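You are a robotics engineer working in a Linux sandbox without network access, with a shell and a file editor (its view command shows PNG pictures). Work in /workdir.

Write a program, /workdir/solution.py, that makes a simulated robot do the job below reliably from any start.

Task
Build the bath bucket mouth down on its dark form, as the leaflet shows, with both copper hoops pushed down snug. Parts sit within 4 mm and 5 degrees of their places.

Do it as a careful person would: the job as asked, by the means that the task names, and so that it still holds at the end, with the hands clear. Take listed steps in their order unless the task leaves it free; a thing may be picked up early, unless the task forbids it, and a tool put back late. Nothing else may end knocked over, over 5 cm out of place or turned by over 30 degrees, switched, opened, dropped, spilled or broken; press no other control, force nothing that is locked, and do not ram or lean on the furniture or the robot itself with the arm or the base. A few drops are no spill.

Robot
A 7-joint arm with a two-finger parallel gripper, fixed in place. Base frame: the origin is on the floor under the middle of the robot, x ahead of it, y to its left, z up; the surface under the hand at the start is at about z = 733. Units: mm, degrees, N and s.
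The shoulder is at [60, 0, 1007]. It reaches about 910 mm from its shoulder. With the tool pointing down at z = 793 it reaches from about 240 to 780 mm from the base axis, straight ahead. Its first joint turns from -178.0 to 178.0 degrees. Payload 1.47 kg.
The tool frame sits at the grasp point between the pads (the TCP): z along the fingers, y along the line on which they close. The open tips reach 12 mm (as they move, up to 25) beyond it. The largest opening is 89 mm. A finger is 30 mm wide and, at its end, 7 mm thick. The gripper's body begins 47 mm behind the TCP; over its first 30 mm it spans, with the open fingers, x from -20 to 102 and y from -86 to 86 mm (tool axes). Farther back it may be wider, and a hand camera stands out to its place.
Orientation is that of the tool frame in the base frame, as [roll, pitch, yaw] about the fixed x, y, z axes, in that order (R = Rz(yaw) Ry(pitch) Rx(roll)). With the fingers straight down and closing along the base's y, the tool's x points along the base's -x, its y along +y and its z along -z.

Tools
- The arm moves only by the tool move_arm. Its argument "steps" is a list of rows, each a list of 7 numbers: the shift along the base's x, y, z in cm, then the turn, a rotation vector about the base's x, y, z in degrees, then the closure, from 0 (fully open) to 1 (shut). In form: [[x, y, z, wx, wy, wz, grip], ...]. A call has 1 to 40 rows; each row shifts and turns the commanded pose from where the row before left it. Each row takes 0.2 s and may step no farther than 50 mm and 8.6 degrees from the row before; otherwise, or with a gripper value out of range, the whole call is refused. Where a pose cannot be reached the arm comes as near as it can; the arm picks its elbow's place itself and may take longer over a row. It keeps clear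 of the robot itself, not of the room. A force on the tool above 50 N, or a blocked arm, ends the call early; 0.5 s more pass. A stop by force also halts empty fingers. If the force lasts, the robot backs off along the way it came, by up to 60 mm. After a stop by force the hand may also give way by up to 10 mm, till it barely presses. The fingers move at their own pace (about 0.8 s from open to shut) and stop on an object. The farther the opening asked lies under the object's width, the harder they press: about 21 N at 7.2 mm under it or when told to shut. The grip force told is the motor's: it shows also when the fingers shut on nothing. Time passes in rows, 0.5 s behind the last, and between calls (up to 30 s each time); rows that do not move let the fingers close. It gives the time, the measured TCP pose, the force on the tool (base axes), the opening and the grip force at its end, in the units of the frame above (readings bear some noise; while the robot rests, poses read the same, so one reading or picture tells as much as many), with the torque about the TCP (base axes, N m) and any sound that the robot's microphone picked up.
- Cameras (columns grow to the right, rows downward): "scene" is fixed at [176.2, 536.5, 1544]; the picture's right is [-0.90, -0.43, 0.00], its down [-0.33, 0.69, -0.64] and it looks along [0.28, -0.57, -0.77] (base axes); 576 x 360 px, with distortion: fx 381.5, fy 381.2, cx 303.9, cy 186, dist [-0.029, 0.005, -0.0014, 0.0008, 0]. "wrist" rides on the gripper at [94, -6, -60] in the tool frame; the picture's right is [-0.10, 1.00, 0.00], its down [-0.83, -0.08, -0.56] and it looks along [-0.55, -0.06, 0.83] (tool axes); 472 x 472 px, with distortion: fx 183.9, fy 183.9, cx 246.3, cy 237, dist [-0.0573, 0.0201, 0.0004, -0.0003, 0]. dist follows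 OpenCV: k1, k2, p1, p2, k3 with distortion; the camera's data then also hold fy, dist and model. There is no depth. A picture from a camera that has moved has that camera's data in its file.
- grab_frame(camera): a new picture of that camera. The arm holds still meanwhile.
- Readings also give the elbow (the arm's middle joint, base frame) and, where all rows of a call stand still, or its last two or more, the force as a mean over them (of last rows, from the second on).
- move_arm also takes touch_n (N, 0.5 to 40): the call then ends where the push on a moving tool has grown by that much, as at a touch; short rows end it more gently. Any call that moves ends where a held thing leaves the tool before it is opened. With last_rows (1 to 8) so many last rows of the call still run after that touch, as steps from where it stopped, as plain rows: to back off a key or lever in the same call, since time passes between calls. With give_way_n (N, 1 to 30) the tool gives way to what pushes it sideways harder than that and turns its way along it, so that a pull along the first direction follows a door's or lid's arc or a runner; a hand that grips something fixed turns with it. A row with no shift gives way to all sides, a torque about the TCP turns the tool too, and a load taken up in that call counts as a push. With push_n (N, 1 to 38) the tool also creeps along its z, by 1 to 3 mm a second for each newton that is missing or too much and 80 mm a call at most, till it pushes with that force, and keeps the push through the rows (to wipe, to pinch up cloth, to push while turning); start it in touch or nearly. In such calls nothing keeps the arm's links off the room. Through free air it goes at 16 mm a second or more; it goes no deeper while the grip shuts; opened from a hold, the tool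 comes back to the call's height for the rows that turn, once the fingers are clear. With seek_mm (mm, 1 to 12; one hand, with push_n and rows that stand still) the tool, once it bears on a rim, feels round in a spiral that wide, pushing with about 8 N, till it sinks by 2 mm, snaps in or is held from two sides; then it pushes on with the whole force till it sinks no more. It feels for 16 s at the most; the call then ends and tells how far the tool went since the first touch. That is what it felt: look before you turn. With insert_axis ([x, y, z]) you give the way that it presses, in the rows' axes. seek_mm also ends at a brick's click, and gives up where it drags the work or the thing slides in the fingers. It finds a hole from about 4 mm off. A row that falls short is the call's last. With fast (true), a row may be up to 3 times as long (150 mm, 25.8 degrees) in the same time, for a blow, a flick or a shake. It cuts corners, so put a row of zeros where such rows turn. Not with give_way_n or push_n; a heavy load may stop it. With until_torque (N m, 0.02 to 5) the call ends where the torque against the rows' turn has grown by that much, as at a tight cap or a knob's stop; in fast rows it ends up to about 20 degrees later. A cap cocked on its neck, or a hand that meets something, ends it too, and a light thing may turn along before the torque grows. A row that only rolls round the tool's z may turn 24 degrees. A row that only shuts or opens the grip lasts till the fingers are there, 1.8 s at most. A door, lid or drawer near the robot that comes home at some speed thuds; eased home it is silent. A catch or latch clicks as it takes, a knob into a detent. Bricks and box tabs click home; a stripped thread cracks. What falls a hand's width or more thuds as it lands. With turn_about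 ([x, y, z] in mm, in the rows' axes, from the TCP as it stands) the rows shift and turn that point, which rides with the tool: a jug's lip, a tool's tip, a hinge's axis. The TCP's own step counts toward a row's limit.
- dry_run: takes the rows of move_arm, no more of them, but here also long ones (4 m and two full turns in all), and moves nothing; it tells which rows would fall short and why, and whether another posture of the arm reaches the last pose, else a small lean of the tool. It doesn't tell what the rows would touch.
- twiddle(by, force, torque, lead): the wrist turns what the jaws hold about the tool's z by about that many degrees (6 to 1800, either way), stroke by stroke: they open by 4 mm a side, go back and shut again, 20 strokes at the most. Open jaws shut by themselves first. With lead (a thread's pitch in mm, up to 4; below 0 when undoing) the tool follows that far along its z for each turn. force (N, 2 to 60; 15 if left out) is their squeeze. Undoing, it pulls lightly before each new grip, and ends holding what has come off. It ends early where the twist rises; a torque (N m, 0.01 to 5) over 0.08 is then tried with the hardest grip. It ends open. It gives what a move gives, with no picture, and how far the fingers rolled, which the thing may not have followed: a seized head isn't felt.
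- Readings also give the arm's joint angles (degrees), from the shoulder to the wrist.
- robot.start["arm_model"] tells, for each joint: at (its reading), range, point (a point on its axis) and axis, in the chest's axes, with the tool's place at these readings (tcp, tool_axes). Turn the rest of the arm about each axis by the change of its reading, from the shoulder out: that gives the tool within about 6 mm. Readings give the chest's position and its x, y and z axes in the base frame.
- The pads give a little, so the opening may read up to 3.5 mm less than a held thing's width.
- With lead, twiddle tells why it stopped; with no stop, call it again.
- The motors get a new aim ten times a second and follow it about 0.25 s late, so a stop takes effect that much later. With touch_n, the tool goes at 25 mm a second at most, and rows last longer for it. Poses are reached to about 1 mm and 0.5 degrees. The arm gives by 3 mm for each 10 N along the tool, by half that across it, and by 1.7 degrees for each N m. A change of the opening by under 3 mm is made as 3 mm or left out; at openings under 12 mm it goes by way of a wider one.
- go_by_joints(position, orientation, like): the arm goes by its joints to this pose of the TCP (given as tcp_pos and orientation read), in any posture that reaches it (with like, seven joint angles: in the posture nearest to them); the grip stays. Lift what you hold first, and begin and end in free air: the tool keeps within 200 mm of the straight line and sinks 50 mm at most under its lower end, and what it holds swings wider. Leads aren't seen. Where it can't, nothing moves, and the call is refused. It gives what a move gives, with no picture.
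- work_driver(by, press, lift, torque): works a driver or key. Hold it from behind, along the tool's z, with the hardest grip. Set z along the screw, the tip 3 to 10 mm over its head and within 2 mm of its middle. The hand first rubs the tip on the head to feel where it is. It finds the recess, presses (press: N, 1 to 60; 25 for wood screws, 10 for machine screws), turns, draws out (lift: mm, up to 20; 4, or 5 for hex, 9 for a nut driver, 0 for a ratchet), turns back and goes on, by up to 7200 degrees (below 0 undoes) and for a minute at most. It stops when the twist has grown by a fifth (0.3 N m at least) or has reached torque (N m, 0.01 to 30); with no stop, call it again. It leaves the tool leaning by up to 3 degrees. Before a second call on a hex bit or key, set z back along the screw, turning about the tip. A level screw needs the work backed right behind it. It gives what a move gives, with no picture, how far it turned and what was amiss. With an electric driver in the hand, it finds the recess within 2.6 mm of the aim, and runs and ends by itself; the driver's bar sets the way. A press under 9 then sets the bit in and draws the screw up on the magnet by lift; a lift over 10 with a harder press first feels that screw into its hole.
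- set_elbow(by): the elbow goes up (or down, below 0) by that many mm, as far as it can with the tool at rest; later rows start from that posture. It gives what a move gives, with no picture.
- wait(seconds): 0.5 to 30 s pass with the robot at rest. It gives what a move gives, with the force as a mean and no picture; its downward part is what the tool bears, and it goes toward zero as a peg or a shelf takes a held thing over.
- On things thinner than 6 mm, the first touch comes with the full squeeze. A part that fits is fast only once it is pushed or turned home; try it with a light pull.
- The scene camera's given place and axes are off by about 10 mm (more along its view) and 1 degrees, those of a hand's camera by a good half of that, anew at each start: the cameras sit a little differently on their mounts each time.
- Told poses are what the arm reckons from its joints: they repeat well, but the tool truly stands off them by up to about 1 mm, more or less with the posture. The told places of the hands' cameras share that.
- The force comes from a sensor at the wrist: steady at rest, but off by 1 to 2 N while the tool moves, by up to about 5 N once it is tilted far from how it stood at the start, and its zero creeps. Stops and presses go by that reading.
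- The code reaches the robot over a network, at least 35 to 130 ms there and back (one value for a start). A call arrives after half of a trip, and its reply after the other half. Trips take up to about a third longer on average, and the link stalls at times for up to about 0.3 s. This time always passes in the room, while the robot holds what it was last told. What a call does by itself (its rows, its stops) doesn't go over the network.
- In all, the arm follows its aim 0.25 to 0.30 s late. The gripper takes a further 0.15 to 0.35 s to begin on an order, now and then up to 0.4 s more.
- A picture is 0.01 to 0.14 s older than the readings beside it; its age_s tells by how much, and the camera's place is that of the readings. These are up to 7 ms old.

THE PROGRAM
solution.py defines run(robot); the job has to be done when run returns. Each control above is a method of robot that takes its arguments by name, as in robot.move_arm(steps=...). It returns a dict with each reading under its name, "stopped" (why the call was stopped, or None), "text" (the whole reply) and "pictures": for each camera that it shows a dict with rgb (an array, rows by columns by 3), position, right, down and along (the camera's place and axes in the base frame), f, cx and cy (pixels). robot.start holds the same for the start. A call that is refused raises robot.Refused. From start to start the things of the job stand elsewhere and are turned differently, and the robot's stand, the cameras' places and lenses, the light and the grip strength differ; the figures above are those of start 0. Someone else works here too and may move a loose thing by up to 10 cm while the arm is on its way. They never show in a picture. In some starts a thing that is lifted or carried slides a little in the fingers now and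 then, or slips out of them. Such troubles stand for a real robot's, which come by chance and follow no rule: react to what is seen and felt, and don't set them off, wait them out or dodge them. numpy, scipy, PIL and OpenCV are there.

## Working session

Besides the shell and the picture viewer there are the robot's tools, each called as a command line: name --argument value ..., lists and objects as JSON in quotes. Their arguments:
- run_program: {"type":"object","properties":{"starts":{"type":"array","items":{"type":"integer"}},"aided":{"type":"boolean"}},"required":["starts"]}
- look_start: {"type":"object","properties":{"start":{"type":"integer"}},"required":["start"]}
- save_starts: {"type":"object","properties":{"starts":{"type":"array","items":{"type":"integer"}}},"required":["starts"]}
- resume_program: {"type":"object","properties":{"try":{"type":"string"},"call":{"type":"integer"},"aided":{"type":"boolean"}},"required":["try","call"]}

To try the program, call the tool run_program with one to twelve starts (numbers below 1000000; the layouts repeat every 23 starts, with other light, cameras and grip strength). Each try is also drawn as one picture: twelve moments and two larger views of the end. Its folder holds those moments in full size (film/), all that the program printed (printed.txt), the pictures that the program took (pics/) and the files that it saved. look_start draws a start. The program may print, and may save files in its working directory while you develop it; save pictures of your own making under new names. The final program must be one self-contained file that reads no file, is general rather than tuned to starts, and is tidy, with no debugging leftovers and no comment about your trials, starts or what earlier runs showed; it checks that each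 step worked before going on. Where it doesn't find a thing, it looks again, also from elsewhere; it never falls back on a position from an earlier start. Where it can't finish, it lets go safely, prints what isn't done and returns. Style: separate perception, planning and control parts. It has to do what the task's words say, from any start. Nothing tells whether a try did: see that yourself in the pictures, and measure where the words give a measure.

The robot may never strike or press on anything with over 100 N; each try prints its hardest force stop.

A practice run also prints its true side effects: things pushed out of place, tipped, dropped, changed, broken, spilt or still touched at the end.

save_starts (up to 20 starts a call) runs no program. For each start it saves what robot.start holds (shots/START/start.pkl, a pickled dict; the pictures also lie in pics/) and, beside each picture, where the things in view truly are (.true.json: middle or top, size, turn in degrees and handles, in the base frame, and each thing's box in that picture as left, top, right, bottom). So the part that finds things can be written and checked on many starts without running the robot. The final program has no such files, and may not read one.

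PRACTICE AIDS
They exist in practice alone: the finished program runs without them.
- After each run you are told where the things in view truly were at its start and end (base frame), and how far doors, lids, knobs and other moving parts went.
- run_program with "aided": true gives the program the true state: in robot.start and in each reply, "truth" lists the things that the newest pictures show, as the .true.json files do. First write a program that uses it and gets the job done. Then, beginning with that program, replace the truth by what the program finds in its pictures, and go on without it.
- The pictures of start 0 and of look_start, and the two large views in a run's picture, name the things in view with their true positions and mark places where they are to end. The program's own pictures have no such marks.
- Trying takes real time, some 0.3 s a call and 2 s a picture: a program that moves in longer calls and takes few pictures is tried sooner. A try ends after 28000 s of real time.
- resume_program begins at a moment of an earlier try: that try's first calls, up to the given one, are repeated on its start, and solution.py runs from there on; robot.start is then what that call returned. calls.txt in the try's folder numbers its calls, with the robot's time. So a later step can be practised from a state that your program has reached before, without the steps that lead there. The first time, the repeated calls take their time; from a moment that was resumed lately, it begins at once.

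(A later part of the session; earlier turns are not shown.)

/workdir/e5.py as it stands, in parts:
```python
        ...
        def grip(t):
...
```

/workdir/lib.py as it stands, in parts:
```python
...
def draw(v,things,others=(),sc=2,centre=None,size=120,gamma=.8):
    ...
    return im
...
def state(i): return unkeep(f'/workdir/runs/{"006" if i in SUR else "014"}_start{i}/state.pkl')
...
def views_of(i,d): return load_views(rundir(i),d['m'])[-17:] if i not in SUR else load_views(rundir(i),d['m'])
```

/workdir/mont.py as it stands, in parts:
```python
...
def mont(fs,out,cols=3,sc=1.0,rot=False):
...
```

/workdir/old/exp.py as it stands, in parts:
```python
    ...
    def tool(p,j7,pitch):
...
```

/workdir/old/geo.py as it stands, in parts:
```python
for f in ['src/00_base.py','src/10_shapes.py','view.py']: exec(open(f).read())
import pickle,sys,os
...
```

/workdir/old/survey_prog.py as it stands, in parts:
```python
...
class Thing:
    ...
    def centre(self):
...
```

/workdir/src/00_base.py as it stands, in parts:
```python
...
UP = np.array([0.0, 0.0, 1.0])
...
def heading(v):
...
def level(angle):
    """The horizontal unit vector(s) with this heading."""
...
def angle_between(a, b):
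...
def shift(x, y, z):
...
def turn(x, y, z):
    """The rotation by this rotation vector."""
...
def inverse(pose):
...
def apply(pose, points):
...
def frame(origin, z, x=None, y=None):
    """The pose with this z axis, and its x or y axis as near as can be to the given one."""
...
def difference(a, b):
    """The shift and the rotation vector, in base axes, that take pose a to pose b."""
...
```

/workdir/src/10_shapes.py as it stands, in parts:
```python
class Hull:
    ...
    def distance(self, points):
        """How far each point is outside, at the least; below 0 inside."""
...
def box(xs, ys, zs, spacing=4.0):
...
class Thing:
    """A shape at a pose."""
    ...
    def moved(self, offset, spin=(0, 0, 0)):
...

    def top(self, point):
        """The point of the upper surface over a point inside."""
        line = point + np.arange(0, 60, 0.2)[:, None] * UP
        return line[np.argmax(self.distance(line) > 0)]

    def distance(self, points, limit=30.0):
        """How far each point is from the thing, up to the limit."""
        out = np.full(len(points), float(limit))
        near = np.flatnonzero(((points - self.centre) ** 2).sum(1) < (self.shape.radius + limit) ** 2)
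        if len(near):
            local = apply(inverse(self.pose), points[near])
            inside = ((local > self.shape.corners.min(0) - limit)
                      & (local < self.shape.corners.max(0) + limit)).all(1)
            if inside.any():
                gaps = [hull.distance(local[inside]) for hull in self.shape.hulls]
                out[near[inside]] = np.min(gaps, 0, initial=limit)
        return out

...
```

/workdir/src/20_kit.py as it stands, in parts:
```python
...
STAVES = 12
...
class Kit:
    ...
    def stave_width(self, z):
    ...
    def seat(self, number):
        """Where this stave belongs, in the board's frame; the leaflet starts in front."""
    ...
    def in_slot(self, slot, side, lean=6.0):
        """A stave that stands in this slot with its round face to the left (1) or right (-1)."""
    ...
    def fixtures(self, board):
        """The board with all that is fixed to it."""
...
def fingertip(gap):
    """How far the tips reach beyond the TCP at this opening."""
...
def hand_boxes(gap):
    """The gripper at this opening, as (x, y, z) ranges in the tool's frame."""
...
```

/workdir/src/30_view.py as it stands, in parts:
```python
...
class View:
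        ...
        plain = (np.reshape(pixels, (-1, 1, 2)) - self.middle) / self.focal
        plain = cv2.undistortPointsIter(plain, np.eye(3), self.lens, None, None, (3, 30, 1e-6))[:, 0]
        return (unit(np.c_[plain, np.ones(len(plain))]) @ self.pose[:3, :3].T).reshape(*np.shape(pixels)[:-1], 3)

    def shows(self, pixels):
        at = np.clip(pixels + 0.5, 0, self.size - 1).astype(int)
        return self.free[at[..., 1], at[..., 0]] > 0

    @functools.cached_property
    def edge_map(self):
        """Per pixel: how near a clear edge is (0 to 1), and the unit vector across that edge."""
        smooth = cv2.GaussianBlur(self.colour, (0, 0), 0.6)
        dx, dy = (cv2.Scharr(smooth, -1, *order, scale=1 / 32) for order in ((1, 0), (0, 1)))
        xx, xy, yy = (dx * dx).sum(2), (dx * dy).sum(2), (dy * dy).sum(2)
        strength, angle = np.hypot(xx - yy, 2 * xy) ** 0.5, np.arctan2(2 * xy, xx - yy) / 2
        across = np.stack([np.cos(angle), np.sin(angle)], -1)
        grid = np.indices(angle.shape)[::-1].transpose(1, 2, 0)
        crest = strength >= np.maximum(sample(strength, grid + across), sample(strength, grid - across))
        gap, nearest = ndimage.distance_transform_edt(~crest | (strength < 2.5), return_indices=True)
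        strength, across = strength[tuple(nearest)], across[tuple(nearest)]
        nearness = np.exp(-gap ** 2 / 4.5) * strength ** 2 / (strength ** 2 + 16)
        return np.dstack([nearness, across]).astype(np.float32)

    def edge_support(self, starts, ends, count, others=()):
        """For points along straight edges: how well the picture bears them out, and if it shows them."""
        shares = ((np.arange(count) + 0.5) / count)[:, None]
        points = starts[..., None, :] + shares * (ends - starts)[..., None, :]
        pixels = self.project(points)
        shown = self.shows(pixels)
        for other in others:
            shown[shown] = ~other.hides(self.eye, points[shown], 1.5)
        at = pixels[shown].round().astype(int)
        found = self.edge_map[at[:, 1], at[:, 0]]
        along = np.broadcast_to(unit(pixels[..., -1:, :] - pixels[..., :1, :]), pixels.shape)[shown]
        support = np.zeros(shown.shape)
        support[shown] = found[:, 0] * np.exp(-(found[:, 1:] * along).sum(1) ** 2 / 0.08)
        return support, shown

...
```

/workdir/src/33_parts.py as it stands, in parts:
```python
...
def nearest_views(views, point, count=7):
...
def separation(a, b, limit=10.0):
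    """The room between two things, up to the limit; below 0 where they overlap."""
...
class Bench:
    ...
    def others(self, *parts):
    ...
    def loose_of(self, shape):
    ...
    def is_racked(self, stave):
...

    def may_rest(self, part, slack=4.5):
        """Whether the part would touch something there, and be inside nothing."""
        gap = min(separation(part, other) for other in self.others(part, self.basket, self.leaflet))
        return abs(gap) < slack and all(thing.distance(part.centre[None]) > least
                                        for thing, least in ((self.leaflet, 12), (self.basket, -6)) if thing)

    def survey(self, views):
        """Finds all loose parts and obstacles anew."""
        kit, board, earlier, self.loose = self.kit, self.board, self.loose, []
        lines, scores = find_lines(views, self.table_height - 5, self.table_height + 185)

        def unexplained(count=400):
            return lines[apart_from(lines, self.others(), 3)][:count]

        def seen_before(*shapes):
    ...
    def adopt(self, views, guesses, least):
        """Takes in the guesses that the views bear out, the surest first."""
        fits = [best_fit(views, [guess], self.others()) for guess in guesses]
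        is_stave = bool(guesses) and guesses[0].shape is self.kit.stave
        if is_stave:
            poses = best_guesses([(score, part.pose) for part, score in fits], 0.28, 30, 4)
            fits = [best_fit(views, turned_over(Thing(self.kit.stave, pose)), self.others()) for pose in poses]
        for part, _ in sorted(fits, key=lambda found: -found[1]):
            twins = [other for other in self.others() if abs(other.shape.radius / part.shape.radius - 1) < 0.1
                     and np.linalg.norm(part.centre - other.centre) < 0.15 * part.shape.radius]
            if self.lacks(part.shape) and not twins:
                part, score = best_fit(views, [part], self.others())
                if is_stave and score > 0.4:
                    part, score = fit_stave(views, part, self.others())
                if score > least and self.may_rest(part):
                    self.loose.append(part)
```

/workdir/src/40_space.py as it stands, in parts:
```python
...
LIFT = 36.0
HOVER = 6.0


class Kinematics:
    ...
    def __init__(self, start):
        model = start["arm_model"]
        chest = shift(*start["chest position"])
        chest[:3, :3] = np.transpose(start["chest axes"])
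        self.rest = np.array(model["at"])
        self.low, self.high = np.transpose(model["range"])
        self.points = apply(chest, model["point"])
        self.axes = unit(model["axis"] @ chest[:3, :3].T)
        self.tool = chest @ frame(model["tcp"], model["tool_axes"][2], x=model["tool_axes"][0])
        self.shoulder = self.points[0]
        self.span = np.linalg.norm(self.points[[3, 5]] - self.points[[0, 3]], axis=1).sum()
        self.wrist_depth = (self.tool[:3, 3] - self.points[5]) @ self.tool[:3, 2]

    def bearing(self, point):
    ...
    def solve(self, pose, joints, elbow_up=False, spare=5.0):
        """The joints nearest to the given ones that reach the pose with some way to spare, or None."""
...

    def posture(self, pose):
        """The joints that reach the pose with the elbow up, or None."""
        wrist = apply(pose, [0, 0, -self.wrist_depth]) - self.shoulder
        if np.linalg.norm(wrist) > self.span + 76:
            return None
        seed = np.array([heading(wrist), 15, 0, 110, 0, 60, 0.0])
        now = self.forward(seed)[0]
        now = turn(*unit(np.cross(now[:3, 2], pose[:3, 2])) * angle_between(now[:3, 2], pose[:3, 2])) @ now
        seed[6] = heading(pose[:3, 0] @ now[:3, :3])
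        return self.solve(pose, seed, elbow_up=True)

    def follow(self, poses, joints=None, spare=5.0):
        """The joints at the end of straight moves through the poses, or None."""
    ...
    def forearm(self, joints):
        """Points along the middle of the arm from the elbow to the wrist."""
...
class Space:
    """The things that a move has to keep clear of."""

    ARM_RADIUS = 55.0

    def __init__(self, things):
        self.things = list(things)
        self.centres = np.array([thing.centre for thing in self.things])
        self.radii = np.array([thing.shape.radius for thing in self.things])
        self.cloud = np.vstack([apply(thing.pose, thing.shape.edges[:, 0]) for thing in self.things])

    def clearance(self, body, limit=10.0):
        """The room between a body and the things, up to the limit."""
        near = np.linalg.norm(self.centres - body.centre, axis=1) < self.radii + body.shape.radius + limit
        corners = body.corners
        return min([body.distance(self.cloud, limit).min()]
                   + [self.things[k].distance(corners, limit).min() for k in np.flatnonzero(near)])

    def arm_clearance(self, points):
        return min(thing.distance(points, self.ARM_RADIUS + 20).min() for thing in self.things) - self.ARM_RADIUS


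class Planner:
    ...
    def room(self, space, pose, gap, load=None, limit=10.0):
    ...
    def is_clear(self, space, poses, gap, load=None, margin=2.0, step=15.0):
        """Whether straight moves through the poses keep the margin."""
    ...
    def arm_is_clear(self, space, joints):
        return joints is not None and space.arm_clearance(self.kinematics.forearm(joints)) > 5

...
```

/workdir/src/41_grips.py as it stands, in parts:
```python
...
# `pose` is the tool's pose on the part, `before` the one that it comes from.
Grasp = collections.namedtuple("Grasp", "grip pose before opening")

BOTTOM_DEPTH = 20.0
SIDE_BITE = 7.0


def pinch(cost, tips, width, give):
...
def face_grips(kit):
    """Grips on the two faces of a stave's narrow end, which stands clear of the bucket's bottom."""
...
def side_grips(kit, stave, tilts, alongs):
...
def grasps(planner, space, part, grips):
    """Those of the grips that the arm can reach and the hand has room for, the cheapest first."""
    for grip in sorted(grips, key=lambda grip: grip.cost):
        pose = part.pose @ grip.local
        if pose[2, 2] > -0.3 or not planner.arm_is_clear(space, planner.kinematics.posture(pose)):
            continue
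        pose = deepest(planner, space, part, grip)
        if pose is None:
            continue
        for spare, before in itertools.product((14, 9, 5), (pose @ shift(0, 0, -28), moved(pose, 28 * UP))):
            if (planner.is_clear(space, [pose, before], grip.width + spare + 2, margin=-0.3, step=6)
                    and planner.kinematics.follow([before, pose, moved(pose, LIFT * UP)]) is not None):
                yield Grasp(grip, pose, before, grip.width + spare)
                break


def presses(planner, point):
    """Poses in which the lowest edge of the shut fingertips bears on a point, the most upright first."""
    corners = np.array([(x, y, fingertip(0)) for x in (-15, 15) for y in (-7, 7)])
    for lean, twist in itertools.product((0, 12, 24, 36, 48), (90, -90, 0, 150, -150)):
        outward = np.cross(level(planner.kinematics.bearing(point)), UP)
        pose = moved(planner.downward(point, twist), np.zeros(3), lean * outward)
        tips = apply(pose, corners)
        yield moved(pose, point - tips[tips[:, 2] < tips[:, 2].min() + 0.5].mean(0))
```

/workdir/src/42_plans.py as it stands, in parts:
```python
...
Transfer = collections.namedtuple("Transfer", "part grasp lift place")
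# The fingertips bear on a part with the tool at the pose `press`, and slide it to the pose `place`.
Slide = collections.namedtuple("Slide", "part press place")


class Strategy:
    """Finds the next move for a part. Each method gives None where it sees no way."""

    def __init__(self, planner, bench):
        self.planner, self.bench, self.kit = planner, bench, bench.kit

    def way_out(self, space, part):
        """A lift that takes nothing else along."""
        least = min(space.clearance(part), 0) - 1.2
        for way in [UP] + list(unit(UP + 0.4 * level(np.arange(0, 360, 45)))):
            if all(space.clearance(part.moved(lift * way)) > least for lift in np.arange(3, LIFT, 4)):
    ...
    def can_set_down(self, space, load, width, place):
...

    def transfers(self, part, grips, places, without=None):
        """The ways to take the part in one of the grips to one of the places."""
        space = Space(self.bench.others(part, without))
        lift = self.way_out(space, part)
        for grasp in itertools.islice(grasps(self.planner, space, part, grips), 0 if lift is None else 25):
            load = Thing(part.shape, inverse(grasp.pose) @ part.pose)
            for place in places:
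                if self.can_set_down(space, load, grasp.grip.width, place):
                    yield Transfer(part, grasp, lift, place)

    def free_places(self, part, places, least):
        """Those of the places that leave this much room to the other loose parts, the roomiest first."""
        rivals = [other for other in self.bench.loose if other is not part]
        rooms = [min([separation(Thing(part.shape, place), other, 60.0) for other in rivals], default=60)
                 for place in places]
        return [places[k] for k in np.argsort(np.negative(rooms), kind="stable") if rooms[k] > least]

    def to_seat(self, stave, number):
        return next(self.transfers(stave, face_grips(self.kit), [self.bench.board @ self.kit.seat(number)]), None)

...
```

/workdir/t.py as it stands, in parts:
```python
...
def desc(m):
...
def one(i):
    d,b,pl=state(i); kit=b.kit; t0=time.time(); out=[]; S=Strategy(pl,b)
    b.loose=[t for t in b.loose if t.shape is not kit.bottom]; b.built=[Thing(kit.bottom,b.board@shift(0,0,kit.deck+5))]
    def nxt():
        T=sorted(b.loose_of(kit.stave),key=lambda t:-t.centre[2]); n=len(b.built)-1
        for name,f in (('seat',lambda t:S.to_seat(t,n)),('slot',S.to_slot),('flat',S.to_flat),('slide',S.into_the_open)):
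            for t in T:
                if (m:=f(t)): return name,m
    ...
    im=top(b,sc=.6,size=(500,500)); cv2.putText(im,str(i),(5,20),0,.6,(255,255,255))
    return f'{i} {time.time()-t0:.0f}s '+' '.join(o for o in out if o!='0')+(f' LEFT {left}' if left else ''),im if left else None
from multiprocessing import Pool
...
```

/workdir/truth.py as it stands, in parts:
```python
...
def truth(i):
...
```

```bash
cd /workdir
python - <<'E'
s=open('src/41_grips.py').read()
old=s[s.index("def presses("):]
new='''def pushers(planner, part, point, direction):
    """Poses in which the shut fingers stand just clear of a part, to push it at a point; upright ones first.

    The point's height is that of the tips' lowest corner.
    """
    corners = np.array([(x, y, fingertip(0)) for x in (-15, 15) for y in (-7, 7)])
    alone = Space([part])
    leans = [(0, 0)] + list(itertools.product((10, 20, 30, 42), range(0, 360, 45)))
    for (lean, towards), twist in itertools.product(leans, (90, -90, 0, 180)):
        pose = turn(*lean * level(heading(direction) + towards)) @ frame(np.zeros(3), -UP, x=direction) @ turn(0, 0, twist)
        tips = apply(pose, corners)
        lowest = tips[tips[:, 2] < tips[:, 2].min() + 4].mean(0) * (1, 1, 0) + tips[:, 2].min() * UP
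        pose = moved(pose, point - lowest - 20 * direction)
        if planner.kinematics.posture(pose) is None:
            continue
        for _ in range(3):
            pose = moved(pose, (planner.room(alone, pose, 0, limit=20.0) - RUN_UP) * direction)
        here, ahead = (planner.room(alone, moved(pose, way * direction), 0) for way in (0, RUN_UP))
        if abs(here - RUN_UP) < 0.5 and here - ahead > 0.84 * RUN_UP:
            yield pose


'''
s=s.replace(old,new).replace("SIDE_BITE = 7.0\n","SIDE_BITE = 7.0\nRUN_UP = 2.5\n")
s=s.replace('''Grasp = collections.namedtuple("Grasp", "grip pose before opening")''','''Grasp = collections.namedtuple("Grasp", "cost grip pose before opening")''')
s=s.replace("yield Grasp(grip, pose, before, grip.width + spare)","yield Grasp(grip.cost + (14 - spare) ** 2 / 5, grip, pose, before, grip.width + spare)")
s=s.replace('has room for, the cheapest first."""\n    for grip in sorted(grips, key=lambda grip: grip.cost):','has room for."""\n    for grip in grips:')
open('src/41_grips.py','w').write(s)
s=open('src/10_shapes.py').read()
s=s[:s.index("    def top(self")]+s[s.index("    def distance(self, points, limit=30.0)"):]
open('src/10_shapes.py','w').write(s)
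s=open('src/33_parts.py').read()
s=s.replace("self.loose.append(part)","self.loose.append(self.resting(part))")
s=s.replace('''    def survey(self, views):''','''    def resting(self, part):
        """The part, raised out of the table or the board if it seems to be sunk into them."""
        sunk = [-min(separation(part.moved(lift * UP), other) for other in self.fixtures[:2]) for lift in (0, 1)]
        return part.moved(np.clip(sunk[0], 0, 3) * (sunk[0] - sunk[1] > 0.8) * UP)

    def survey(self, views):''')
open('src/33_parts.py','w').write(s)
s=open('src/42_plans.py').read()
s=s.replace('''# The fingertips bear on a part with the tool at the pose `press`, and slide it to the pose `place`.
Slide = collections.namedtuple("Slide", "part press place")
''','''# The shut fingers go along the poses of the `way`, and so push a part through the poses of the `track`.
Push = collections.namedtuple("Push", "part way track")
''')
old=s[s.index("    def transfers(self"):s.index("    def free_places")]
s=s.replace(old,'''    def transfers(self, part, grips, places, limit=np.inf, without=None):
        """The ways to take the part in one of the grips to one of the places, within a limit of cost."""
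        space = Space(self.bench.others(part, without))
        lift = self.way_out(space, part)
        grips = [grip for grip in grips if grip.cost < limit and lift is not None]
        for grasp in sorted(grasps(self.planner, space, part, grips), key=lambda grasp: grasp.cost)[:25]:
            load = Thing(part.shape, inverse(grasp.pose) @ part.pose)
            for place in places:
                if grasp.cost < limit and self.can_set_down(space, load, grasp.grip.width, place):
                    yield Transfer(part, grasp, lift, place)

''')
s=s[:s.index("    def to_seat(")]+'''    def slot_places(self, stave):
        places = [self.bench.board @ self.kit.in_slot(slot, side, 2.0) for slot in self.kit.slots for side in (1, -1)]
        return self.free_places(stave, places, 12)

    def flat_places(self, stave):
        kit, fixed = self.kit, Space(self.bench.fixtures)
        spots = [(*kit.slots[k][:2], kit.slot_height, yaw) for k in (2, 3, 8, 9) for yaw in (90, 270)]
        spots += itertools.product((10, -60, -130), (-190, 190, -260, -330, 330), [0], range(0, 360, 45))
        lying = shift(0, 0, kit.stave_thickness / 2) @ turn(0, np.copysign(90, -stave.pose[2, 0]), 0)
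        places = [self.bench.board @ shift(x, y, z + HOVER) @ turn(0, 0, yaw) @ lying for x, y, z, yaw in spots]
        return self.free_places(
            stave, [place for place in places if fixed.clearance(Thing(kit.stave, place)) > HOVER - 0.5], 20)

    def to_seat(self, stave, seat):
        return next(self.transfers(stave, face_grips(self.kit), [seat]), None)

    def to_slot(self, stave, limit, without=None):
        """Stands a stave up in a rack, where its narrow end can be taken by the faces."""
        grips = side_grips(self.kit, stave, (14, 22, 35, 45, 55), (18, 28, 38))
        if not self.bench.is_racked(stave):
            grips += face_grips(self.kit)
        return next(self.transfers(stave, grips, self.slot_places(without or stave), limit, without), None)

    def to_flat(self, stave, limit):
        """Lays a stave down at a spot from which it can be stood up."""
        grips = side_grips(self.kit, stave, both_ways(14, 24, 35, 45, 55), both_ways(14, 28, 38))
        dead_ends = set()
        for move in self.transfers(stave, grips, self.flat_places(stave), limit):
            laid = Thing(stave.shape, move.place).moved(-HOVER * UP)
            if id(move.place) not in dead_ends and self.to_slot(laid, GRIP_COSTS[0], stave):
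                return move
            dead_ends.add(id(move.place))
        return None

    def push(self, space, part, point, direction, track):
        """Pushes a part through the poses of the track, with the tips as low as the point or a bit higher."""
        planner = self.planner
        for lift in (0, 2.5, 5):
            for start in pushers(planner, part, point + lift * UP, direction):
                contact = inverse(part.pose) @ moved(start, RUN_UP * direction)
                way = [start] + [pose @ contact for pose in track] + [track[-1] @ inverse(part.pose) @ start]
                way = [moved(start, LIFT * UP)] + way + [moved(way[-1], LIFT * UP)]
                if (planner.is_clear(space, way, 0, margin=1.0, step=8)
                        and planner.arm_is_clear(space, planner.kinematics.follow(way))):
                    return Push(part, way, track)
        return None

    def tracks(self, space, stave):
        """Where to push a lying stave, which way, and the poses that it would go through.

        Pushed at an end it runs straight; pushed sideways near an end it swings about the other one.
        """
        own = frame(stave.centre, UP, x=stave.pose[:3, 2])
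        half, least = self.kit.stave_length / 2, min(space.clearance(stave.moved(2 * UP)), 1) - 1.5
        for end, side in itertools.product((1, -1), (0, 1, -1)):
            if side:
                point, direction = (0.75 * end * half, 0.46 * side * half, 0), -side * own[:3, 1]
                step = shift(-end * half, 0, 0) @ turn(0, 0, -3.5 * end * side) @ shift(end * half, 0, 0)
            else:
                point, direction, step = (end * half, 0, 0), -end * own[:3, 0], shift(-5 * end, 0, 0)
            point = apply(stave.pose, apply(inverse(stave.pose) @ own, point) * (0, 1, 1)) - 3.5 * UP
            track = [stave.pose]
            for count in range(1, 21):
                track.append(own @ step @ inverse(own) @ track[-1])
                if space.clearance(Thing(stave.shape, track[-1]).moved(2 * UP)) < least:
                    break
                if count % 4 == 0:
                    yield point, direction, track[1:]

    def into_the_open(self, space, stave, pushes):
        """The first of so many pushes that bring a stave to where it can be gripped well."""
        grips = [grip for grip in side_grips(self.kit, stave, both_ways(24, 45), both_ways(25)) if grip.cost < 15]
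        for point, direction, track in sorted(self.tracks(space, stave), key=lambda entry: len(entry[2])):
            goals = [Thing(stave.shape, pose) for pose in (track[-1], track[-3])]
            if pushes > 1 or all(self.way_out(space, goal) is not None and any(
                    grasp.cost < GRIP_COSTS[0] for grasp in grasps(self.planner, space, goal, grips)) for goal in goals):
                move = self.push(space, stave, point, direction, track)
                if move and (pushes == 1 or self.into_the_open(space, goals[0], pushes - 1)):
                    return move
        return None

    def preparations(self, staves):
        """Moves that bring one of the staves nearer to standing in a rack, the safest first."""
        for limit, pushes in zip(GRIP_COSTS, (0, 1, 2)):
            yield from (self.to_slot(stave, limit) for stave in staves)
            yield from (self.to_flat(stave, limit) for stave in staves)
            yield from (self.into_the_open(Space(self.bench.others(stave)), stave, pushes)
                        for stave in staves if pushes and abs(stave.pose[2, 2]) < 0.5)

    def next_for_seat(self, seat):
        """The next move towards filling a seat. Staves that the growing wall would shut in come first."""
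        staves = sorted(self.bench.loose_of(self.kit.stave), key=lambda stave: -stave.centre[2])
        near = [stave for stave in staves if np.linalg.norm((stave.centre - self.bench.board[:3, 3])[:2]) < 165]
        moves = itertools.chain((self.to_seat(stave, seat) for stave in near), self.preparations(near),
                                (self.to_seat(stave, seat) for stave in staves), self.preparations(staves))
        return next(filter(None, moves), None)


'''
s=s.replace('''

class Strategy:''','''
GRIP_COSTS = (20, 32, 70)


def both_ways(*values):
    return [0] + [sign * value for value in values for sign in (1, -1)]


class Strategy:''')
open('src/42_plans.py','w').write(s)
s=open('t.py').read()
s=s[:s.index("    def nxt()")]+'''    b.loose=[b.resting(t) for t in b.loose]
    while len(out)<30 and (m:=S.next_for_seat(seat:=b.board@kit.seat(len(b.built)-1))):
        b.loose.remove(m.part)
        if isinstance(m,Push): b.loose.append(Thing(kit.stave,m.track[-1])); D=difference(m.part.pose,m.track[-1]); out.append(f'PUSH[{np.linalg.norm(D[0]):.0f} {D[1][2]:.0f} l{angle_between(m.way[1][:3,2],-UP):.0f}]')
        elif m.place is seat: b.built.append(Thing(kit.stave,m.place)); out.append(f'{m.grasp.cost:.0f}')
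        else: flat=m.place[2,2]<.5; b.loose.append(Thing(kit.stave,m.place).moved(-HOVER*UP*flat)); out.append(f'{"F" if flat else "S"}[{desc(m)}]')
'''+s[s.index("    left="):]
s=s.replace('''c{m.grasp.grip.cost:.0f} b{-np.degrees(np.arcsin(L[2,2])):.0f} r{np.degrees(np.arcsin(L[1,2])):.0f} o{m.grasp.opening-m.grasp.grip.width:.0f}\'''','''{m.grasp.cost:.0f}'+(m.grasp.cost>15)*f' b{-np.degrees(np.arcsin(L[2,2])):.0f} r{np.degrees(np.arcsin(L[1,2])):.0f} o{m.grasp.opening-m.grasp.grip.width:.0f}\'''').replace("' '.join(o for o in out if o!='0')","''.join('.' if o=='0' else o+' ' for o in out)")
open('t.py','w').write(s)
E
python t.py
```

```text
0 30s ....F[u 20 b-35 r0 o9] ..S[u 6] .S[d 8] .S[u 8] .S[d 8] .F[u 0] S[u 8] .
1 4s ........S[u 8] .S[d 8] .S[d 8] .F[d 0] S[d 8] .
2 4s ........S[u 8] .S[d 8] .S[d 8] .F[d 0] S[d 8] .
3 5s ..........S[d 8] .PUSH[60 0 l30] F[d 8] S[d 8] .
4 12s ..........F[u 25 b-45 r-4 o14] S[u 8] .PUSH[13 -14 l10] PUSH[25 -28 l30] F[u 3] S[u 8] .
5 4s ..........F[d 0] S[d 8] .F[d 24 b-24 r-4 o14] S[d 8] 10 
6 178s ........S[u 8] F[d 22 b0 r-4 o14] .S[d 8] .S[d 8] .F[d 17 b24 r0 o9] S[d 8] .
7 5s ........S[d 12] .S[d 13] .F[d 17 b-24 r0 o9] S[d 8] .S[d 40 b22 r-8 o14] .
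8 3s .........S[u 8] .S[d 13] .F[d 0] S[d 8] .
9 6s .........S[u 8] .F[d 0] S[d 8] .F[d 8] S[d 8] .
10 14s ......10 ... LEFT [([213, 291, -3], 799, -89, True), ([164, 223, 3], 725, -121, True)]
11 133s PUSH[20 0 l0] PUSH[20 -0 l30] PUSH[20 0 l0] PUSH[20 -0 l30] PUSH[20 0 l0] PUSH[20 -0 l30] PUSH[20 0 l0] PUSH[20 -0 l30] PUSH[20 0 l0] PUSH[20 -0 l30] PUSH[20 0 l0] PUSH[20 -0 l30] PUSH[20 0 l0] PUSH[20 -0 l30] PUSH[20 0 l0] PUSH[20 -0 l30] PUSH[20 0 l0] PUSH[20 -0 l30] PUSH[20 0 l0] PUSH[20 -0 l30] PUSH[20 0 l0] PUSH[20 -0 l30] PUSH[20 0 l0] PUSH[20 -0 l30] PUSH[20 0 l0] PUSH[20 -0 l30] PUSH[20 0 l0] PUSH[20 -0 l30] PUSH[20 0 l0] PUSH[20 -0 l30]  LEFT [([-98, 183, 5], 384, -35, True), ([109, -328, 53], 586, 123, True), ([109, -288, 53], 568, 118, True), ([110, -248, 53], 553, 118, True), ([109, 366, 53], 660, -130, True), ([242, 266, -3], 720, -17, True), ([109, -367, 53], 606, 125, True), ([109, -169, 53], 529, 108, True), ([110, -208, 53], 540, 112, True), ([109, 208, 52], 575, -117, True), ([209, 343, -3], 728, -57, True), ([-8, 143, 11], 440, 175, True)]
12 13s ...........PUSH[40 0 l20] PUSH[49 -56 l30] F[d 9] S[d 8] .
13 9s F[u 26 b14 r-4 o14] ........S[u 8] 10 F[d 3] S[d 8] .F[u 3] S[u 8] 10 F[d 8] S[d 8] .
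14 3s .........S[u 8] .S[u 8] .F[d 0] S[d 8] .
15 4s ..........S[d 8] .F[u 6] S[u 8] .
16 4s ........S[u 8] .S[d 13] .F[d 7] S[d 8] .F[u 5] S[u 8] .
17 9s ..........F[d 5] S[d 11] . LEFT [([156, 384, 0], 784, 116, True)]
18 14s F[d 24 b0 r-4 o14] ...10 .....S[d 11] .F[d 25 b-45 r4 o14] S[d 12] . LEFT [([168, 323, -2], 804, 53, True)]
19 17s PUSH[20 0 l10] PUSH[20 0 l10] ..........F[d 3] S[d 8] .F[d 0] S[d 8] .
20 16s F[u 22 b-45 r0 o9] ........S[d 8] .S[u 6] .F[d 0] S[d 8] . LEFT [([225, 403, -3], 798, -42, True)]
21 10s PUSH[12 14 l20] .......10 ..S[u 8] 10 F[d 8] S[d 12] .
22 6s S[d 17 b55 r0 o14] ........S[u 11] 10 .S[u 8] 10 PUSH[37 42 l10] F[d 5] S[d 8] .
```

```bash
cd /workdir && cat > t3.py <<'E'
from lib import *
ims=[]
for i,xy in ((10,(213,291)),(10,(164,223)),(17,(156,384)),(18,(168,323)),(20,(225,403))):
    d,b,pl=state(i); kit=b.kit; S=Strategy(pl,b); b.loose=[b.resting(t) for t in b.loose]
    t=min(b.loose,key=lambda t:np.linalg.norm(t.centre-apply(b.board,(*xy,0))))
    b.loose=[x for x in b.loose if x is t or x.shape in kit.hoops or (i==10 and x.shape is kit.stave and x.pose[2,2]<.5)]
    sp=Space(b.others(t)); print(i,t.pose[2,:3],sp.clearance(t))
    grips=side_grips(kit,t,both_ways(14, 24, 35, 45, 55), both_ways(14, 28, 38)); out=[]
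    for p,dr,tr in S.tracks(sp,t):
        g=Thing(t.shape,tr[-1]); c=min([x.cost for x in grasps(pl,sp,g,grips)],default=99); D=difference(t.pose,tr[-1])
        out.append(f'{np.linalg.norm(D[0]):.0f}/{D[1][2]:.0f}:c{c:.0f},p{len(list(pushers(pl,t,p,dr)))},{int(bool(S.push(sp,t,p,dr,tr)))}')
    print(' '.join(out)); ims.append(top(b,sc=.8,size=(330,400),org=(330,500)))
mont(ims,'v/a.png',5)
E
python t3.py
```

```text
10 [ 1. -0.  0.] -0.001291255796306956
20/0:c99,p8,1 13/14:c99,p10,0 25/28:c99,p10,0 37/42:c31,p10,0 49/56:c12,p10,0 60/70:c9,p10,0 20/0:c99,p10,1 40/0:c99,p10,1 60/0:c99,p10,1 13/-14:c99,p10,1 25/-28:c99,p10,0 37/-42:c99,p10,0 49/-56:c99,p10,0 60/-70:c25,p10,0
10 [0.97 0.23 0.02] -0.056827759404061595
13/14:c99,p45,0
17 [-0.96  0.28 -0.  ] 0.2666088611424957
20/0:c99,p23,1 40/0:c99,p23,1 60/-0:c99,p23,1 80/-0:c99,p23,1 100/-0:c99,p23,1 12/-14:c99,p22,1 24/-28:c99,p22,0 20/0:c99,p8,1 40/0:c99,p8,1 60/-0:c99,p8,1 80/-0:c99,p8,1 100/-0:c99,p8,1 12/14:c99,p9,1 24/28:c99,p9,1 35/42:c99,p9,1 12/-14:c99,p0,0
18 [-0.98  0.19 -0.  ] 0.15452711342837233
20/0:c99,p0,0 40/0:c99,p0,0 12/-14:c44,p7,0 24/-28:c33,p7,0 35/-42:c38,p7,0 46/-56:c31,p7,0 56/-70:c26,p7,0 20/0:c99,p17,1 40/0:c99,p17,1 60/0:c99,p17,1 12/14:c99,p11,0 24/28:c99,p11,0 35/42:c99,p11,0 46/56:c99,p11,0 56/70:c99,p11,0
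20 [ 1.    0.02 -0.  ] -0.0089511966122231
20/-0:c99,p0,0 12/-14:c99,p1,0 25/-28:c99,p1,0 36/-42:c99,p1,0 48/-56:c45,p1,0 58/-70:c5,p1,0 12/14:c99,p3,0 20/-0:c99,p26,1 40/-0:c99,p26,1 60/-0:c99,p26,1 80/-0:c99,p26,0 100/-0:c99,p26,0 12/14:c99,p3,0 25/28:c15,p3,0 36/42:c5,p3,0 48/56:c5,p3,0 58/70:c5,p3,0
```

View /workdir/v/a.png

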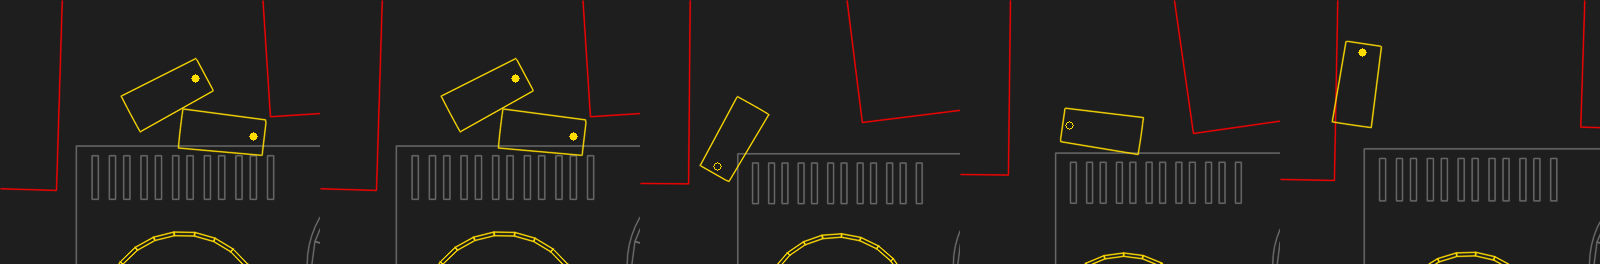

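```bash
cd /workdir && python - <<'E'
s=open('src/40_space.py').read()
s=s.replace('''        if np.linalg.norm(wrist) > self.span + 76:
''','''        aside = np.linalg.norm(np.cross(wrist, pose[:3, 2])) - self.wrist_offset
        if np.hypot(aside, wrist @ pose[:3, 2]) > self.span:
''').replace('''        self.wrist_depth = (self.tool[:3, 3] - self.points[5]) @ self.tool[:3, 2]
''','''        wrist = apply(inverse(self.tool), self.points[5])
        self.wrist_offset, self.wrist_depth = np.hypot(*wrist[:2]), -wrist[2]
''')
open('src/40_space.py','w').write(s)
s=open('src/41_grips.py').read()
s=s.replace('''    leans = [(0, 0)] + list(itertools.product((10, 20, 30, 42), range(0, 360, 45)))
''','''    leans = [(0, 0)] + list(itertools.product((10, 20, 28, 36, 45), range(0, 360, 30)))
''').replace('''        pose = turn(*lean * level(heading(direction) + towards)) @ frame(np.zeros(3), -UP, x=direction) @ turn(0, 0, twist)
''','''        upright = frame(np.zeros(3), -UP, x=direction) @ turn(0, 0, twist)
        pose = turn(*lean * level(heading(direction) + towards)) @ upright
''')
open('src/41_grips.py','w').write(s)
s=open('src/42_plans.py').read()
s=s[:s.index("    def push(self")]+'''    def is_open(self, space, stave):
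        """Whether there is a good grip on a lying stave."""
        grips = side_grips(self.kit, stave, both_ways(14, 24, 35, 45), both_ways(14, 28))
        good = grasps(self.planner, space, stave, [grip for grip in grips if grip.cost < GRIP_COSTS[0]])
        return any(grasp.cost < GRIP_COSTS[0] for grasp in good) and self.way_out(space, stave) is not None

    def tracks(self, space, stave):
        """Where to push a lying stave, which way, and the poses that it is free to go through.

        Pushed at an end it runs straight; pushed sideways near an end it swings about the other one.
        """
        own = frame(stave.centre, UP, x=stave.pose[:3, 2])
        half, least = self.kit.stave_length / 2, min(space.clearance(stave.moved(2 * UP)), 1) - 1.5
        for end, side in itertools.product((1, -1), (0, 1, -1)):
            if side:
                point, direction = (0.75 * end * half, 0.46 * side * half, 0), -side * own[:3, 1]
                step = shift(-end * half, 0, 0) @ turn(0, 0, -3.5 * end * side) @ shift(end * half, 0, 0)
            else:
                point, direction, step = (end * half, 0, 0), -end * own[:3, 0], shift(-5 * end, 0, 0)
            point = apply(stave.pose, apply(inverse(stave.pose) @ own, point) * (0, 1, 1))
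            poses = (own @ np.linalg.matrix_power(step, k) @ inverse(own) @ stave.pose for k in range(1, 21))
            yield point, direction, list(itertools.takewhile(
                lambda pose: space.clearance(Thing(stave.shape, pose).moved(2 * UP)) > least, poses))

    def finger_way(self, space, start, offsets):
        """The start shifted by the offsets, for as long as the hand can follow."""
        way, joints = [], self.planner.kinematics.posture(moved(start, offsets[0]))
        for pose in (moved(start, offset) for offset in offsets):
            joints = None if joints is None else self.planner.kinematics.solve(pose, joints)
            if self.planner.room(space, pose, 0, limit=2.0) < 1 or not self.planner.arm_is_clear(space, joints):
                break
            way.append(pose)
        return way

    def pushes(self, space, stave):
        """The pushes that the hand can give a lying stave."""
        for point, direction, track in self.tracks(space, stave):
            offsets = [LIFT * UP, LIFT / 3 * UP, 0 * UP]
            offsets += [apply(pose @ inverse(stave.pose), point) - point + RUN_UP * direction for pose in track]
            counts = list(range(4, len(track) + 1, 4))
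            starts = (start for depth in (8, 5.5, 3.5, 1.5, -1)
                      for start in pushers(self.planner, space, stave, point - depth * UP, direction))
            for start in itertools.takewhile(lambda _: counts, starts):
                way = self.finger_way(space, start, offsets)[2:]
                while counts and len(way) > counts[0]:
                    count = counts.pop(0)
                    yield Push(stave, way[:count + 1], track[:count])

    def into_the_open(self, stave, most):
        """The first of at most so many pushes that bring a stave to where it can be gripped well."""
        space = Space(self.bench.others(stave))
        if abs(stave.pose[2, 2]) > 0.5 or self.is_open(space, stave):
            return None
        queue, seen = [(stave, [])], set()
        for part, before in itertools.islice(queue, 60):
            for move in sorted(self.pushes(space, part), key=lambda move: len(move.track)):
                goal, nearly = (self.bench.settled(Thing(stave.shape, move.track[k])) for k in (-1, -3))
                if self.is_open(space, goal) and self.is_open(space, nearly):
                    return (before + [move])[0]
                cell = (*np.round(goal.centre[:2] / 20), round(heading(goal.pose[:3, 2]) / 20))
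                if cell not in seen and len(before) + 1 < most:
                    seen.add(cell)
                    queue.append((goal, before + [move]))
        return None

    def preparations(self, staves, levels):
        """Moves that bring one of the staves nearer to standing in a rack, the safest first."""
        for limit, most in levels:
            yield from (self.to_slot(stave, limit) for stave in staves)
            yield from (self.to_flat(stave, limit) for stave in staves)
            yield from (self.into_the_open(stave, most) for stave in staves if most)

    def next_for_seat(self, seat):
        """The next move towards filling a seat. Staves that the growing wall would shut in come first."""
        bench, kit = self.bench, self.kit
        staves = sorted(bench.loose_of(kit.stave), key=lambda stave: -stave.centre[2])
        wall = [Thing(kit.stave, bench.board @ kit.seat(number)) for number in range(STAVES)]
        urgent = [stave for stave in staves if np.linalg.norm((stave.centre - bench.board[:3, 3])[:2]) < 165
                  and not self.is_open(Space(bench.fixtures + wall), stave)]
        moves = itertools.chain(
            (self.to_seat(stave, seat) for stave in urgent), self.preparations(urgent, zip(GRIP_COSTS, (0, 1))),
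            (self.to_seat(stave, seat) for stave in staves), self.preparations(staves, zip(GRIP_COSTS, (0, 1, 3))))
        return next(filter(None, moves), None)


'''
open('src/42_plans.py','w').write(s)
s=open('src/41_grips.py').read()
s=s.replace("def pushers(planner, part, point","def pushers(planner, space, part, point").replace('''    for (lean, towards), twist in itertools.product(leans, (90, -90, 0, 180)):
''','''    if min(thing.distance((point - 8 * direction)[None]) for thing in space.things) < 1:
        return
    for (lean, towards), twist in itertools.product(leans, (90, -90, 0, 180)):
''')
open('src/41_grips.py','w').write(s)
s=open('src/33_parts.py').read()
s=s.replace('''    def survey(self, views):''','''    def settled(self, stave):
        """A lying stave as it would drop flat on the table, if nothing fixed is under it."""
        centre = np.r_[stave.centre[:2], self.table_height + self.kit.stave_thickness / 2]
        flat = Thing(stave.shape, frame(centre, stave.pose[:3, 2] * (1, 1, 0), x=stave.pose[2, 0] * UP))
        return flat if separation(flat, self.fixtures[1]) > 0 else stave

    def survey(self, views):''')
open('src/33_parts.py','w').write(s)
E
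python t.py
```

```text
0 25s ....F[u 20 b-35 r0 o9] ..S[u 6] .S[d 8] .S[u 8] .S[d 8] .F[u 0] S[u 8] .
1 4s ........S[u 8] .S[d 8] .S[d 8] .F[d 0] S[d 8] .
2 4s ........S[u 8] .S[d 8] .S[d 8] .F[d 0] S[d 8] .
3 7s ..........S[d 8] .PUSH[60 0 l20] F[d 8] S[d 8] .
4 7s ..........F[u 25 b-45 r-4 o14] S[u 8] .PUSH[25 28 l28] S[u 8] .
5 4s ..........F[d 0] S[d 8] .F[d 24 b-24 r-4 o14] S[d 8] 10 
6 83s ........S[u 8] F[d 22 b0 r-4 o14] .S[d 8] .S[d 8] .F[d 17 b24 r0 o9] S[d 8] .
7 8s ........S[d 12] .S[d 13] .F[d 17 b-24 r0 o9] S[d 8] .S[d 40 b22 r-8 o14] .
8 3s .........S[u 8] .S[d 13] .F[d 0] S[d 8] .
9 5s .........S[u 8] .F[d 0] S[d 8] .F[d 8] S[d 8] .
10 57s ......10 ... LEFT [([213, 291, -3], 799, -89, True), ([164, 223, 3], 725, -121, True)]
11 7s ........S[d 6] .F[u 0] S[u 6] .F[u 3] S[u 6] .F[d 12] S[d 6] .
12 45s ...........PUSH[13 -14 l28] PUSH[80 0 l20] PUSH[20 0 l10] PUSH[20 0 l10] PUSH[20 0 l10] PUSH[20 0 l10] PUSH[13 14 l20] PUSH[13 14 l20] S[d 8] .
13 9s ........F[u 8] S[u 8] 10 F[d 3] S[d 8] .F[u 3] S[u 8] 10 F[d 8] S[d 8] .
14 4s .........S[u 8] .S[u 8] .F[d 0] S[d 8] .
15 4s ..........S[d 8] .F[u 6] S[u 8] .
16 4s ........S[u 8] .S[d 13] .F[d 7] S[d 8] .F[u 5] S[u 8] .
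17 42s ..........F[d 5] S[d 11] .PUSH[100 0 l36] PUSH[20 0 l10] PUSH[20 0 l20] PUSH[20 0 l10] PUSH[20 0 l20] PUSH[20 0 l10] PUSH[20 0 l20] PUSH[20 0 l10] PUSH[20 0 l20] PUSH[20 -0 l10] PUSH[20 0 l20] PUSH[20 0 l10] PUSH[20 0 l20] PUSH[20 0 l10] PUSH[20 0 l20] PUSH[20 0 l10] PUSH[20 0 l20]  LEFT [([69, 433, 0], 745, 110, True)]
18 23s ...10 .....F[d 6] S[d 11] .F[d 25 b-45 r4 o14] S[d 12] .PUSH[20 0 l20] PUSH[24 -28 l36] F[d 25 b-45 r-4 o14] S[d 12] .
19 4s ..........S[d 12] .F[d 0] S[d 8] .
20 23s F[u 22 b-45 r0 o9] ........S[d 8] .S[u 6] .F[d 0] S[d 8] . LEFT [([225, 403, -3], 798, -42, True)]
21 5s .......10 ..F[u 0] S[u 8] 10 F[d 8] S[d 12] .
22 10s .........S[u 8] 10 S[d 10] 10 PUSH[40 0 l10] F[d 19 b14 r-4 o14] S[d 8] .
```

```bash
cd /workdir && python - <<'E'
s=open('src/41_grips.py').read()
s=s[:s.index("def pushers(")]+'''@functools.cache
def pushers(depth):
    """Openings and tool poses for pushing along x at an upper edge in the origin, the most upright first.

    The tips reach below the edge by the depth, and meet it so steeply that they do not ride over it.
    """
    found = []
    leans = [(0, 0)] + list(itertools.product((10, 20, 27, 34, 41, 48), range(0, 360, 20)))
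    fingers = {gap: np.vstack([box(*ranges, spacing=0.4).edges[:, 0] for ranges in hand_boxes(gap)[0:6:5]])
               for gap in (0, 44)}
    for (lean, towards), gap, twist in itertools.product(leans, fingers, (90, -90, 0, 180, 50, -50, 130, -130)):
        pose = turn(*lean * level(towards)) @ turn(180, 0, 0) @ turn(0, 0, twist)
        x, y, z = apply(pose, fingers[gap]).T
        below, beside = z < z.min() + depth - 1.5, z < z.min() + depth + 0.5
        front = x[beside].max()
        touching = y[beside & (x > front - 1)]
        if front - x[below].max() < 1.3 and np.ptp(touching) < 32 and np.ptp(x[beside]) < 34:
            found.append((gap, moved(pose, (-front, -touching.mean(), -z.min() - depth))))
    return found


'''
s=s.replace("RUN_UP = 2.5\n","")
open('src/41_grips.py','w').write(s)
s=open('src/40_space.py').read()
s=s.replace('''        wrist = apply(pose, [0, 0, -self.wrist_depth]) - self.shoulder
        aside = np.linalg.norm(np.cross(wrist, pose[:3, 2])) - self.wrist_offset
        if np.hypot(aside, wrist @ pose[:3, 2]) > self.span:
            return None
        seed = np.array([heading(wrist), 15''','''        if not self.may_reach(pose):
            return None
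        seed = np.array([self.bearing(apply(pose, (0, 0, -self.wrist_depth))), 15''').replace('''    def posture(self''','''    def may_reach(self, pose):
        x, y, z = (self.shoulder - pose[:3, 3]) @ pose[:3, :3]
        return np.hypot(np.hypot(x, y) - self.wrist_offset, z + self.wrist_depth) < self.span

    def posture(self''')
open('src/40_space.py','w').write(s)
s=open('src/42_plans.py').read()
s=s.replace('''# The shut fingers go''','''# The fingers go''').replace('"part way track"','"part opening way track"').replace("GRIP_COSTS = (20, 32, 70)\n","GRIP_COSTS = (20, 32, 70)\nRUN_UP = 2.5\n")
s=s.replace('''        own = frame(stave.centre, UP, x=stave.pose[:3, 2])
        half, least = self.kit.stave_length / 2, min(space.clearance(stave.moved(2 * UP)), 1) - 1.5
        for end, side in itertools.product((1, -1), (0, 1, -1)):
            if side:
                point, direction = (0.75 * end * half, 0.46 * side * half, 0), -side * own[:3, 1]
''','''        own = frame(stave.centre, UP, x=stave.pose[:3, 2])
        half, face = self.kit.stave_length / 2, np.copysign(1, stave.pose[2, 0])
        least = min(space.clearance(stave.moved(2 * UP)), 1) - 1.5

        def is_free(pose):
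            return self.bench.is_over_table(pose[:3, 3]) and space.clearance(Thing(stave.shape, moved(pose, 2 * UP))) > least

        for end, side in itertools.product((1, -1), (0, 1, -1)):
            if side:
                along, direction = 0.75 * end * half, -side * own[:3, 1]
                point = (2 if face > 0 else -5, -face * side * self.kit.stave_width(along) / 2, along)
''').replace("point, direction, step = (end * half, 0, 0),","point, direction, step = (4.5 * face, 0, end * half),").replace('''            point = apply(stave.pose, apply(inverse(stave.pose) @ own, point) * (0, 1, 1))
''','').replace('''            yield point, direction, list(itertools.takewhile(
                lambda pose: space.clearance(Thing(stave.shape, pose).moved(2 * UP)) > least, poses))
''','''            yield apply(stave.pose, point), direction, list(itertools.takewhile(is_free, poses))
''')
old=s[s.index("    def finger_way("):s.index("    def preparations(")]
s=s.replace(old,'''    def finger_way(self, space, start, gap, offsets, least):
        """The start shifted by the offsets for as long as the hand can follow, unless that ends too soon."""
        planner, kinematics = self.planner, self.planner.kinematics
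        way = list(itertools.takewhile(lambda pose: kinematics.may_reach(pose) and planner.room(space, pose, gap, limit=2) > 0.8,
                                       (moved(start, offset) for offset in offsets)))
        if len(way) < least or not planner.is_clear(space, [way[0], moved(way[0], LIFT * UP)], gap, margin=0.8):
            return []
        joints = kinematics.posture(moved(way[0], LIFT * UP))
        for count, pose in enumerate(way):
            joints = None if joints is None else kinematics.solve(pose, joints)
            if not planner.arm_is_clear(space, joints):
                return way[:count]
        return way

    def pushes(self, space, stave):
        """The pushes that the hand can give a lying stave."""
        for point, direction, track in self.tracks(space, stave):
            offsets = [-RUN_UP * direction] + [apply(pose @ inverse(stave.pose), point) - point for pose in track]
            counts, edge = list(range(4, len(track) + 1, 4)), frame(point, UP, x=direction)
            depths = [depth for depth in (8.5, 6, 4.5, 3) if space.distance(apply(edge, [(-5, 0, -depth)])) > 0.8]
            for gap, local in itertools.takewhile(lambda _: counts, itertools.chain(*map(pushers, depths[:2]))):
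                way = self.finger_way(space, edge @ local, gap, offsets, counts[0] + 1)
                while counts and len(way) > counts[0]:
                    count = counts.pop(0)
                    yield Push(stave, gap, way[:count + 1], track[:count])

    def into_the_open(self, stave, most):
        """The first of at most so many pushes that bring a stave to where it can be gripped well."""
        space = Space(self.bench.others(stave))
        if abs(stave.pose[2, 2]) > 0.5 or self.is_open(space, stave):
            return None
        queue, seen = [(stave, [])], {whereabouts(part) for part in self.pushed_from + [stave]}
        for part, before in itertools.islice(queue, 40):
            onward = []
            for move in sorted(self.pushes(space, part), key=lambda move: len(move.track)):
                goal, nearly = (self.bench.settled(Thing(stave.shape, move.track[k])) for k in (-1, -3))
                if self.is_open(space, goal) and self.is_open(space, nearly):
                    return (before + [move])[0]
                if whereabouts(goal) not in seen and len(before) + 1 < most:
                    seen.add(whereabouts(goal))
                    onward.append((goal, before + [move]))
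            queue += onward[::-1]
        return None

''')
s=s.replace('''class Strategy:''','''def whereabouts(stave):
    return (*np.round(stave.centre[:2] / 20), round(heading(stave.pose[:3, 2]) / 20))


class Strategy:''').replace('''planner, bench, bench.kit
''','''planner, bench, bench.kit
        self.pushed_from = []
''')
open('src/42_plans.py','w').write(s)
s=open('src/40_space.py').read()
s=s.replace('''    def arm_clearance(self, points):
        return min(thing.distance(points, self.ARM_RADIUS + 20).min() for thing in self.things) - self.ARM_RADIUS
''','''    def distance(self, points, limit=10.0):
        return min(thing.distance(points, limit).min() for thing in self.things)
''').replace('''    ARM_RADIUS = 55.0

''','').replace("space.arm_clearance(self.kinematics.forearm(joints)) > 5","space.distance(self.kinematics.forearm(joints), ARM_RADIUS) >= ARM_RADIUS").replace("HOVER = 6.0\n","HOVER = 6.0\nARM_RADIUS = 60.0\n")
open('src/40_space.py','w').write(s)
s=open('src/33_parts.py').read()
s=s.replace('''    def may_rest(self''','''    def is_over_table(self, point):
        """Whether the point lies among the things that are known to stand on the table."""
        corners = np.vstack([thing.corners for thing in (self.fixtures[1], self.leaflet, self.basket) if thing])
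        return cv2.pointPolygonTest(cv2.convexHull(np.float32(corners[:, :2])), tuple(point[:2]), True) > -20

    def may_rest(self''')
open('src/33_parts.py','w').write(s)
s=open('t.py').read()
s=s.replace("b.loose.append(Thing(kit.stave,m.track[-1]));","b.loose.append(b.settled(Thing(kit.stave,m.track[-1]))); S.pushed_from.append(m.part);").replace("-UP):.0f}]')","-UP):.0f} g{m.opening}]')")
open('t.py','w').write(s)
E
python t.py 3 4 6 7 10 12 17 18 20 22
```

```text
3 7s ..........S[d 8] .PUSH[60 0 l10 g0] F[d 10] S[d 8] .
4 5s ..........F[u 25 b-45 r-4 o14] S[u 8] .PUSH[25 28 l27 g0] S[u 8] .
6 109s ........S[u 8] F[d 22 b0 r-4 o14] .S[d 8] .S[d 8] .F[d 17 b24 r0 o9] S[d 8] .
7 6s ........S[d 10] .S[d 13] .F[d 17 b-24 r0 o9] S[d 8] .S[d 40 b22 r-8 o14] .
10 35s ......10 ...PUSH[25 28 l48 g44] PUSH[25 28 l48 g0] F[u 12] S[u 8] .PUSH[20 0 l10 g0] PUSH[13 -14 l41 g44] F[u 13] S[u 8] .
12 10s ...........PUSH[59 70 l27 g0] PUSH[25 28 l20 g0] S[d 8] .
17 5s ..........F[d 5] S[d 10] .PUSH[100 0 l27 g0] S[d 10] .
18 12s ...10 .....F[d 6] S[d 10] .F[d 25 b-45 r4 o14] S[d 10] .PUSH[40 0 l20 g0] PUSH[24 -28 l48 g44] F[d 9] S[d 10] .
20 18s F[u 22 b-45 r0 o9] ........S[d 8] .S[u 6] .F[d 0] S[d 8] . LEFT [([225, 403, -3], 798, -42, True)]
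22 8s .........S[u 8] 10 S[d 10] 10 PUSH[40 0 l0 g0] S[d 8] .
```

```bash
cd /workdir && cat > m2.py <<'E'
from lib import *
ims=[]
for i,xy in ((20,(225,403)),(7,(50,420))):
    d,b,pl=state(i); V=views_of(i,d); c=apply(b.board,(*xy,0))
    print(apply(inverse(b.board),b.basket.corners).round()[[0,1,3,4]],[x for x in truth(i) if 'basket' in x['name']])
    ims+=[draw(v,[b.basket],b.others(),sc=2,centre=c,size=170) for v in nearest_views(V,c)[:4]]
mont(ims,'v/a.png',4)
E
python m2.py; grep -l basket shots/*/pics/*.true.json | head -3
```

```text
[[121. 448.  -9.]
 [419. 443.  -9.]
 [127. 746.  -9.]
 [105. 433.  79.]] []
[[117. 446.  -8.]
 [415. 448.  -8.]
 [115. 744.  -8.]
 [101. 430.  73.]] []
```

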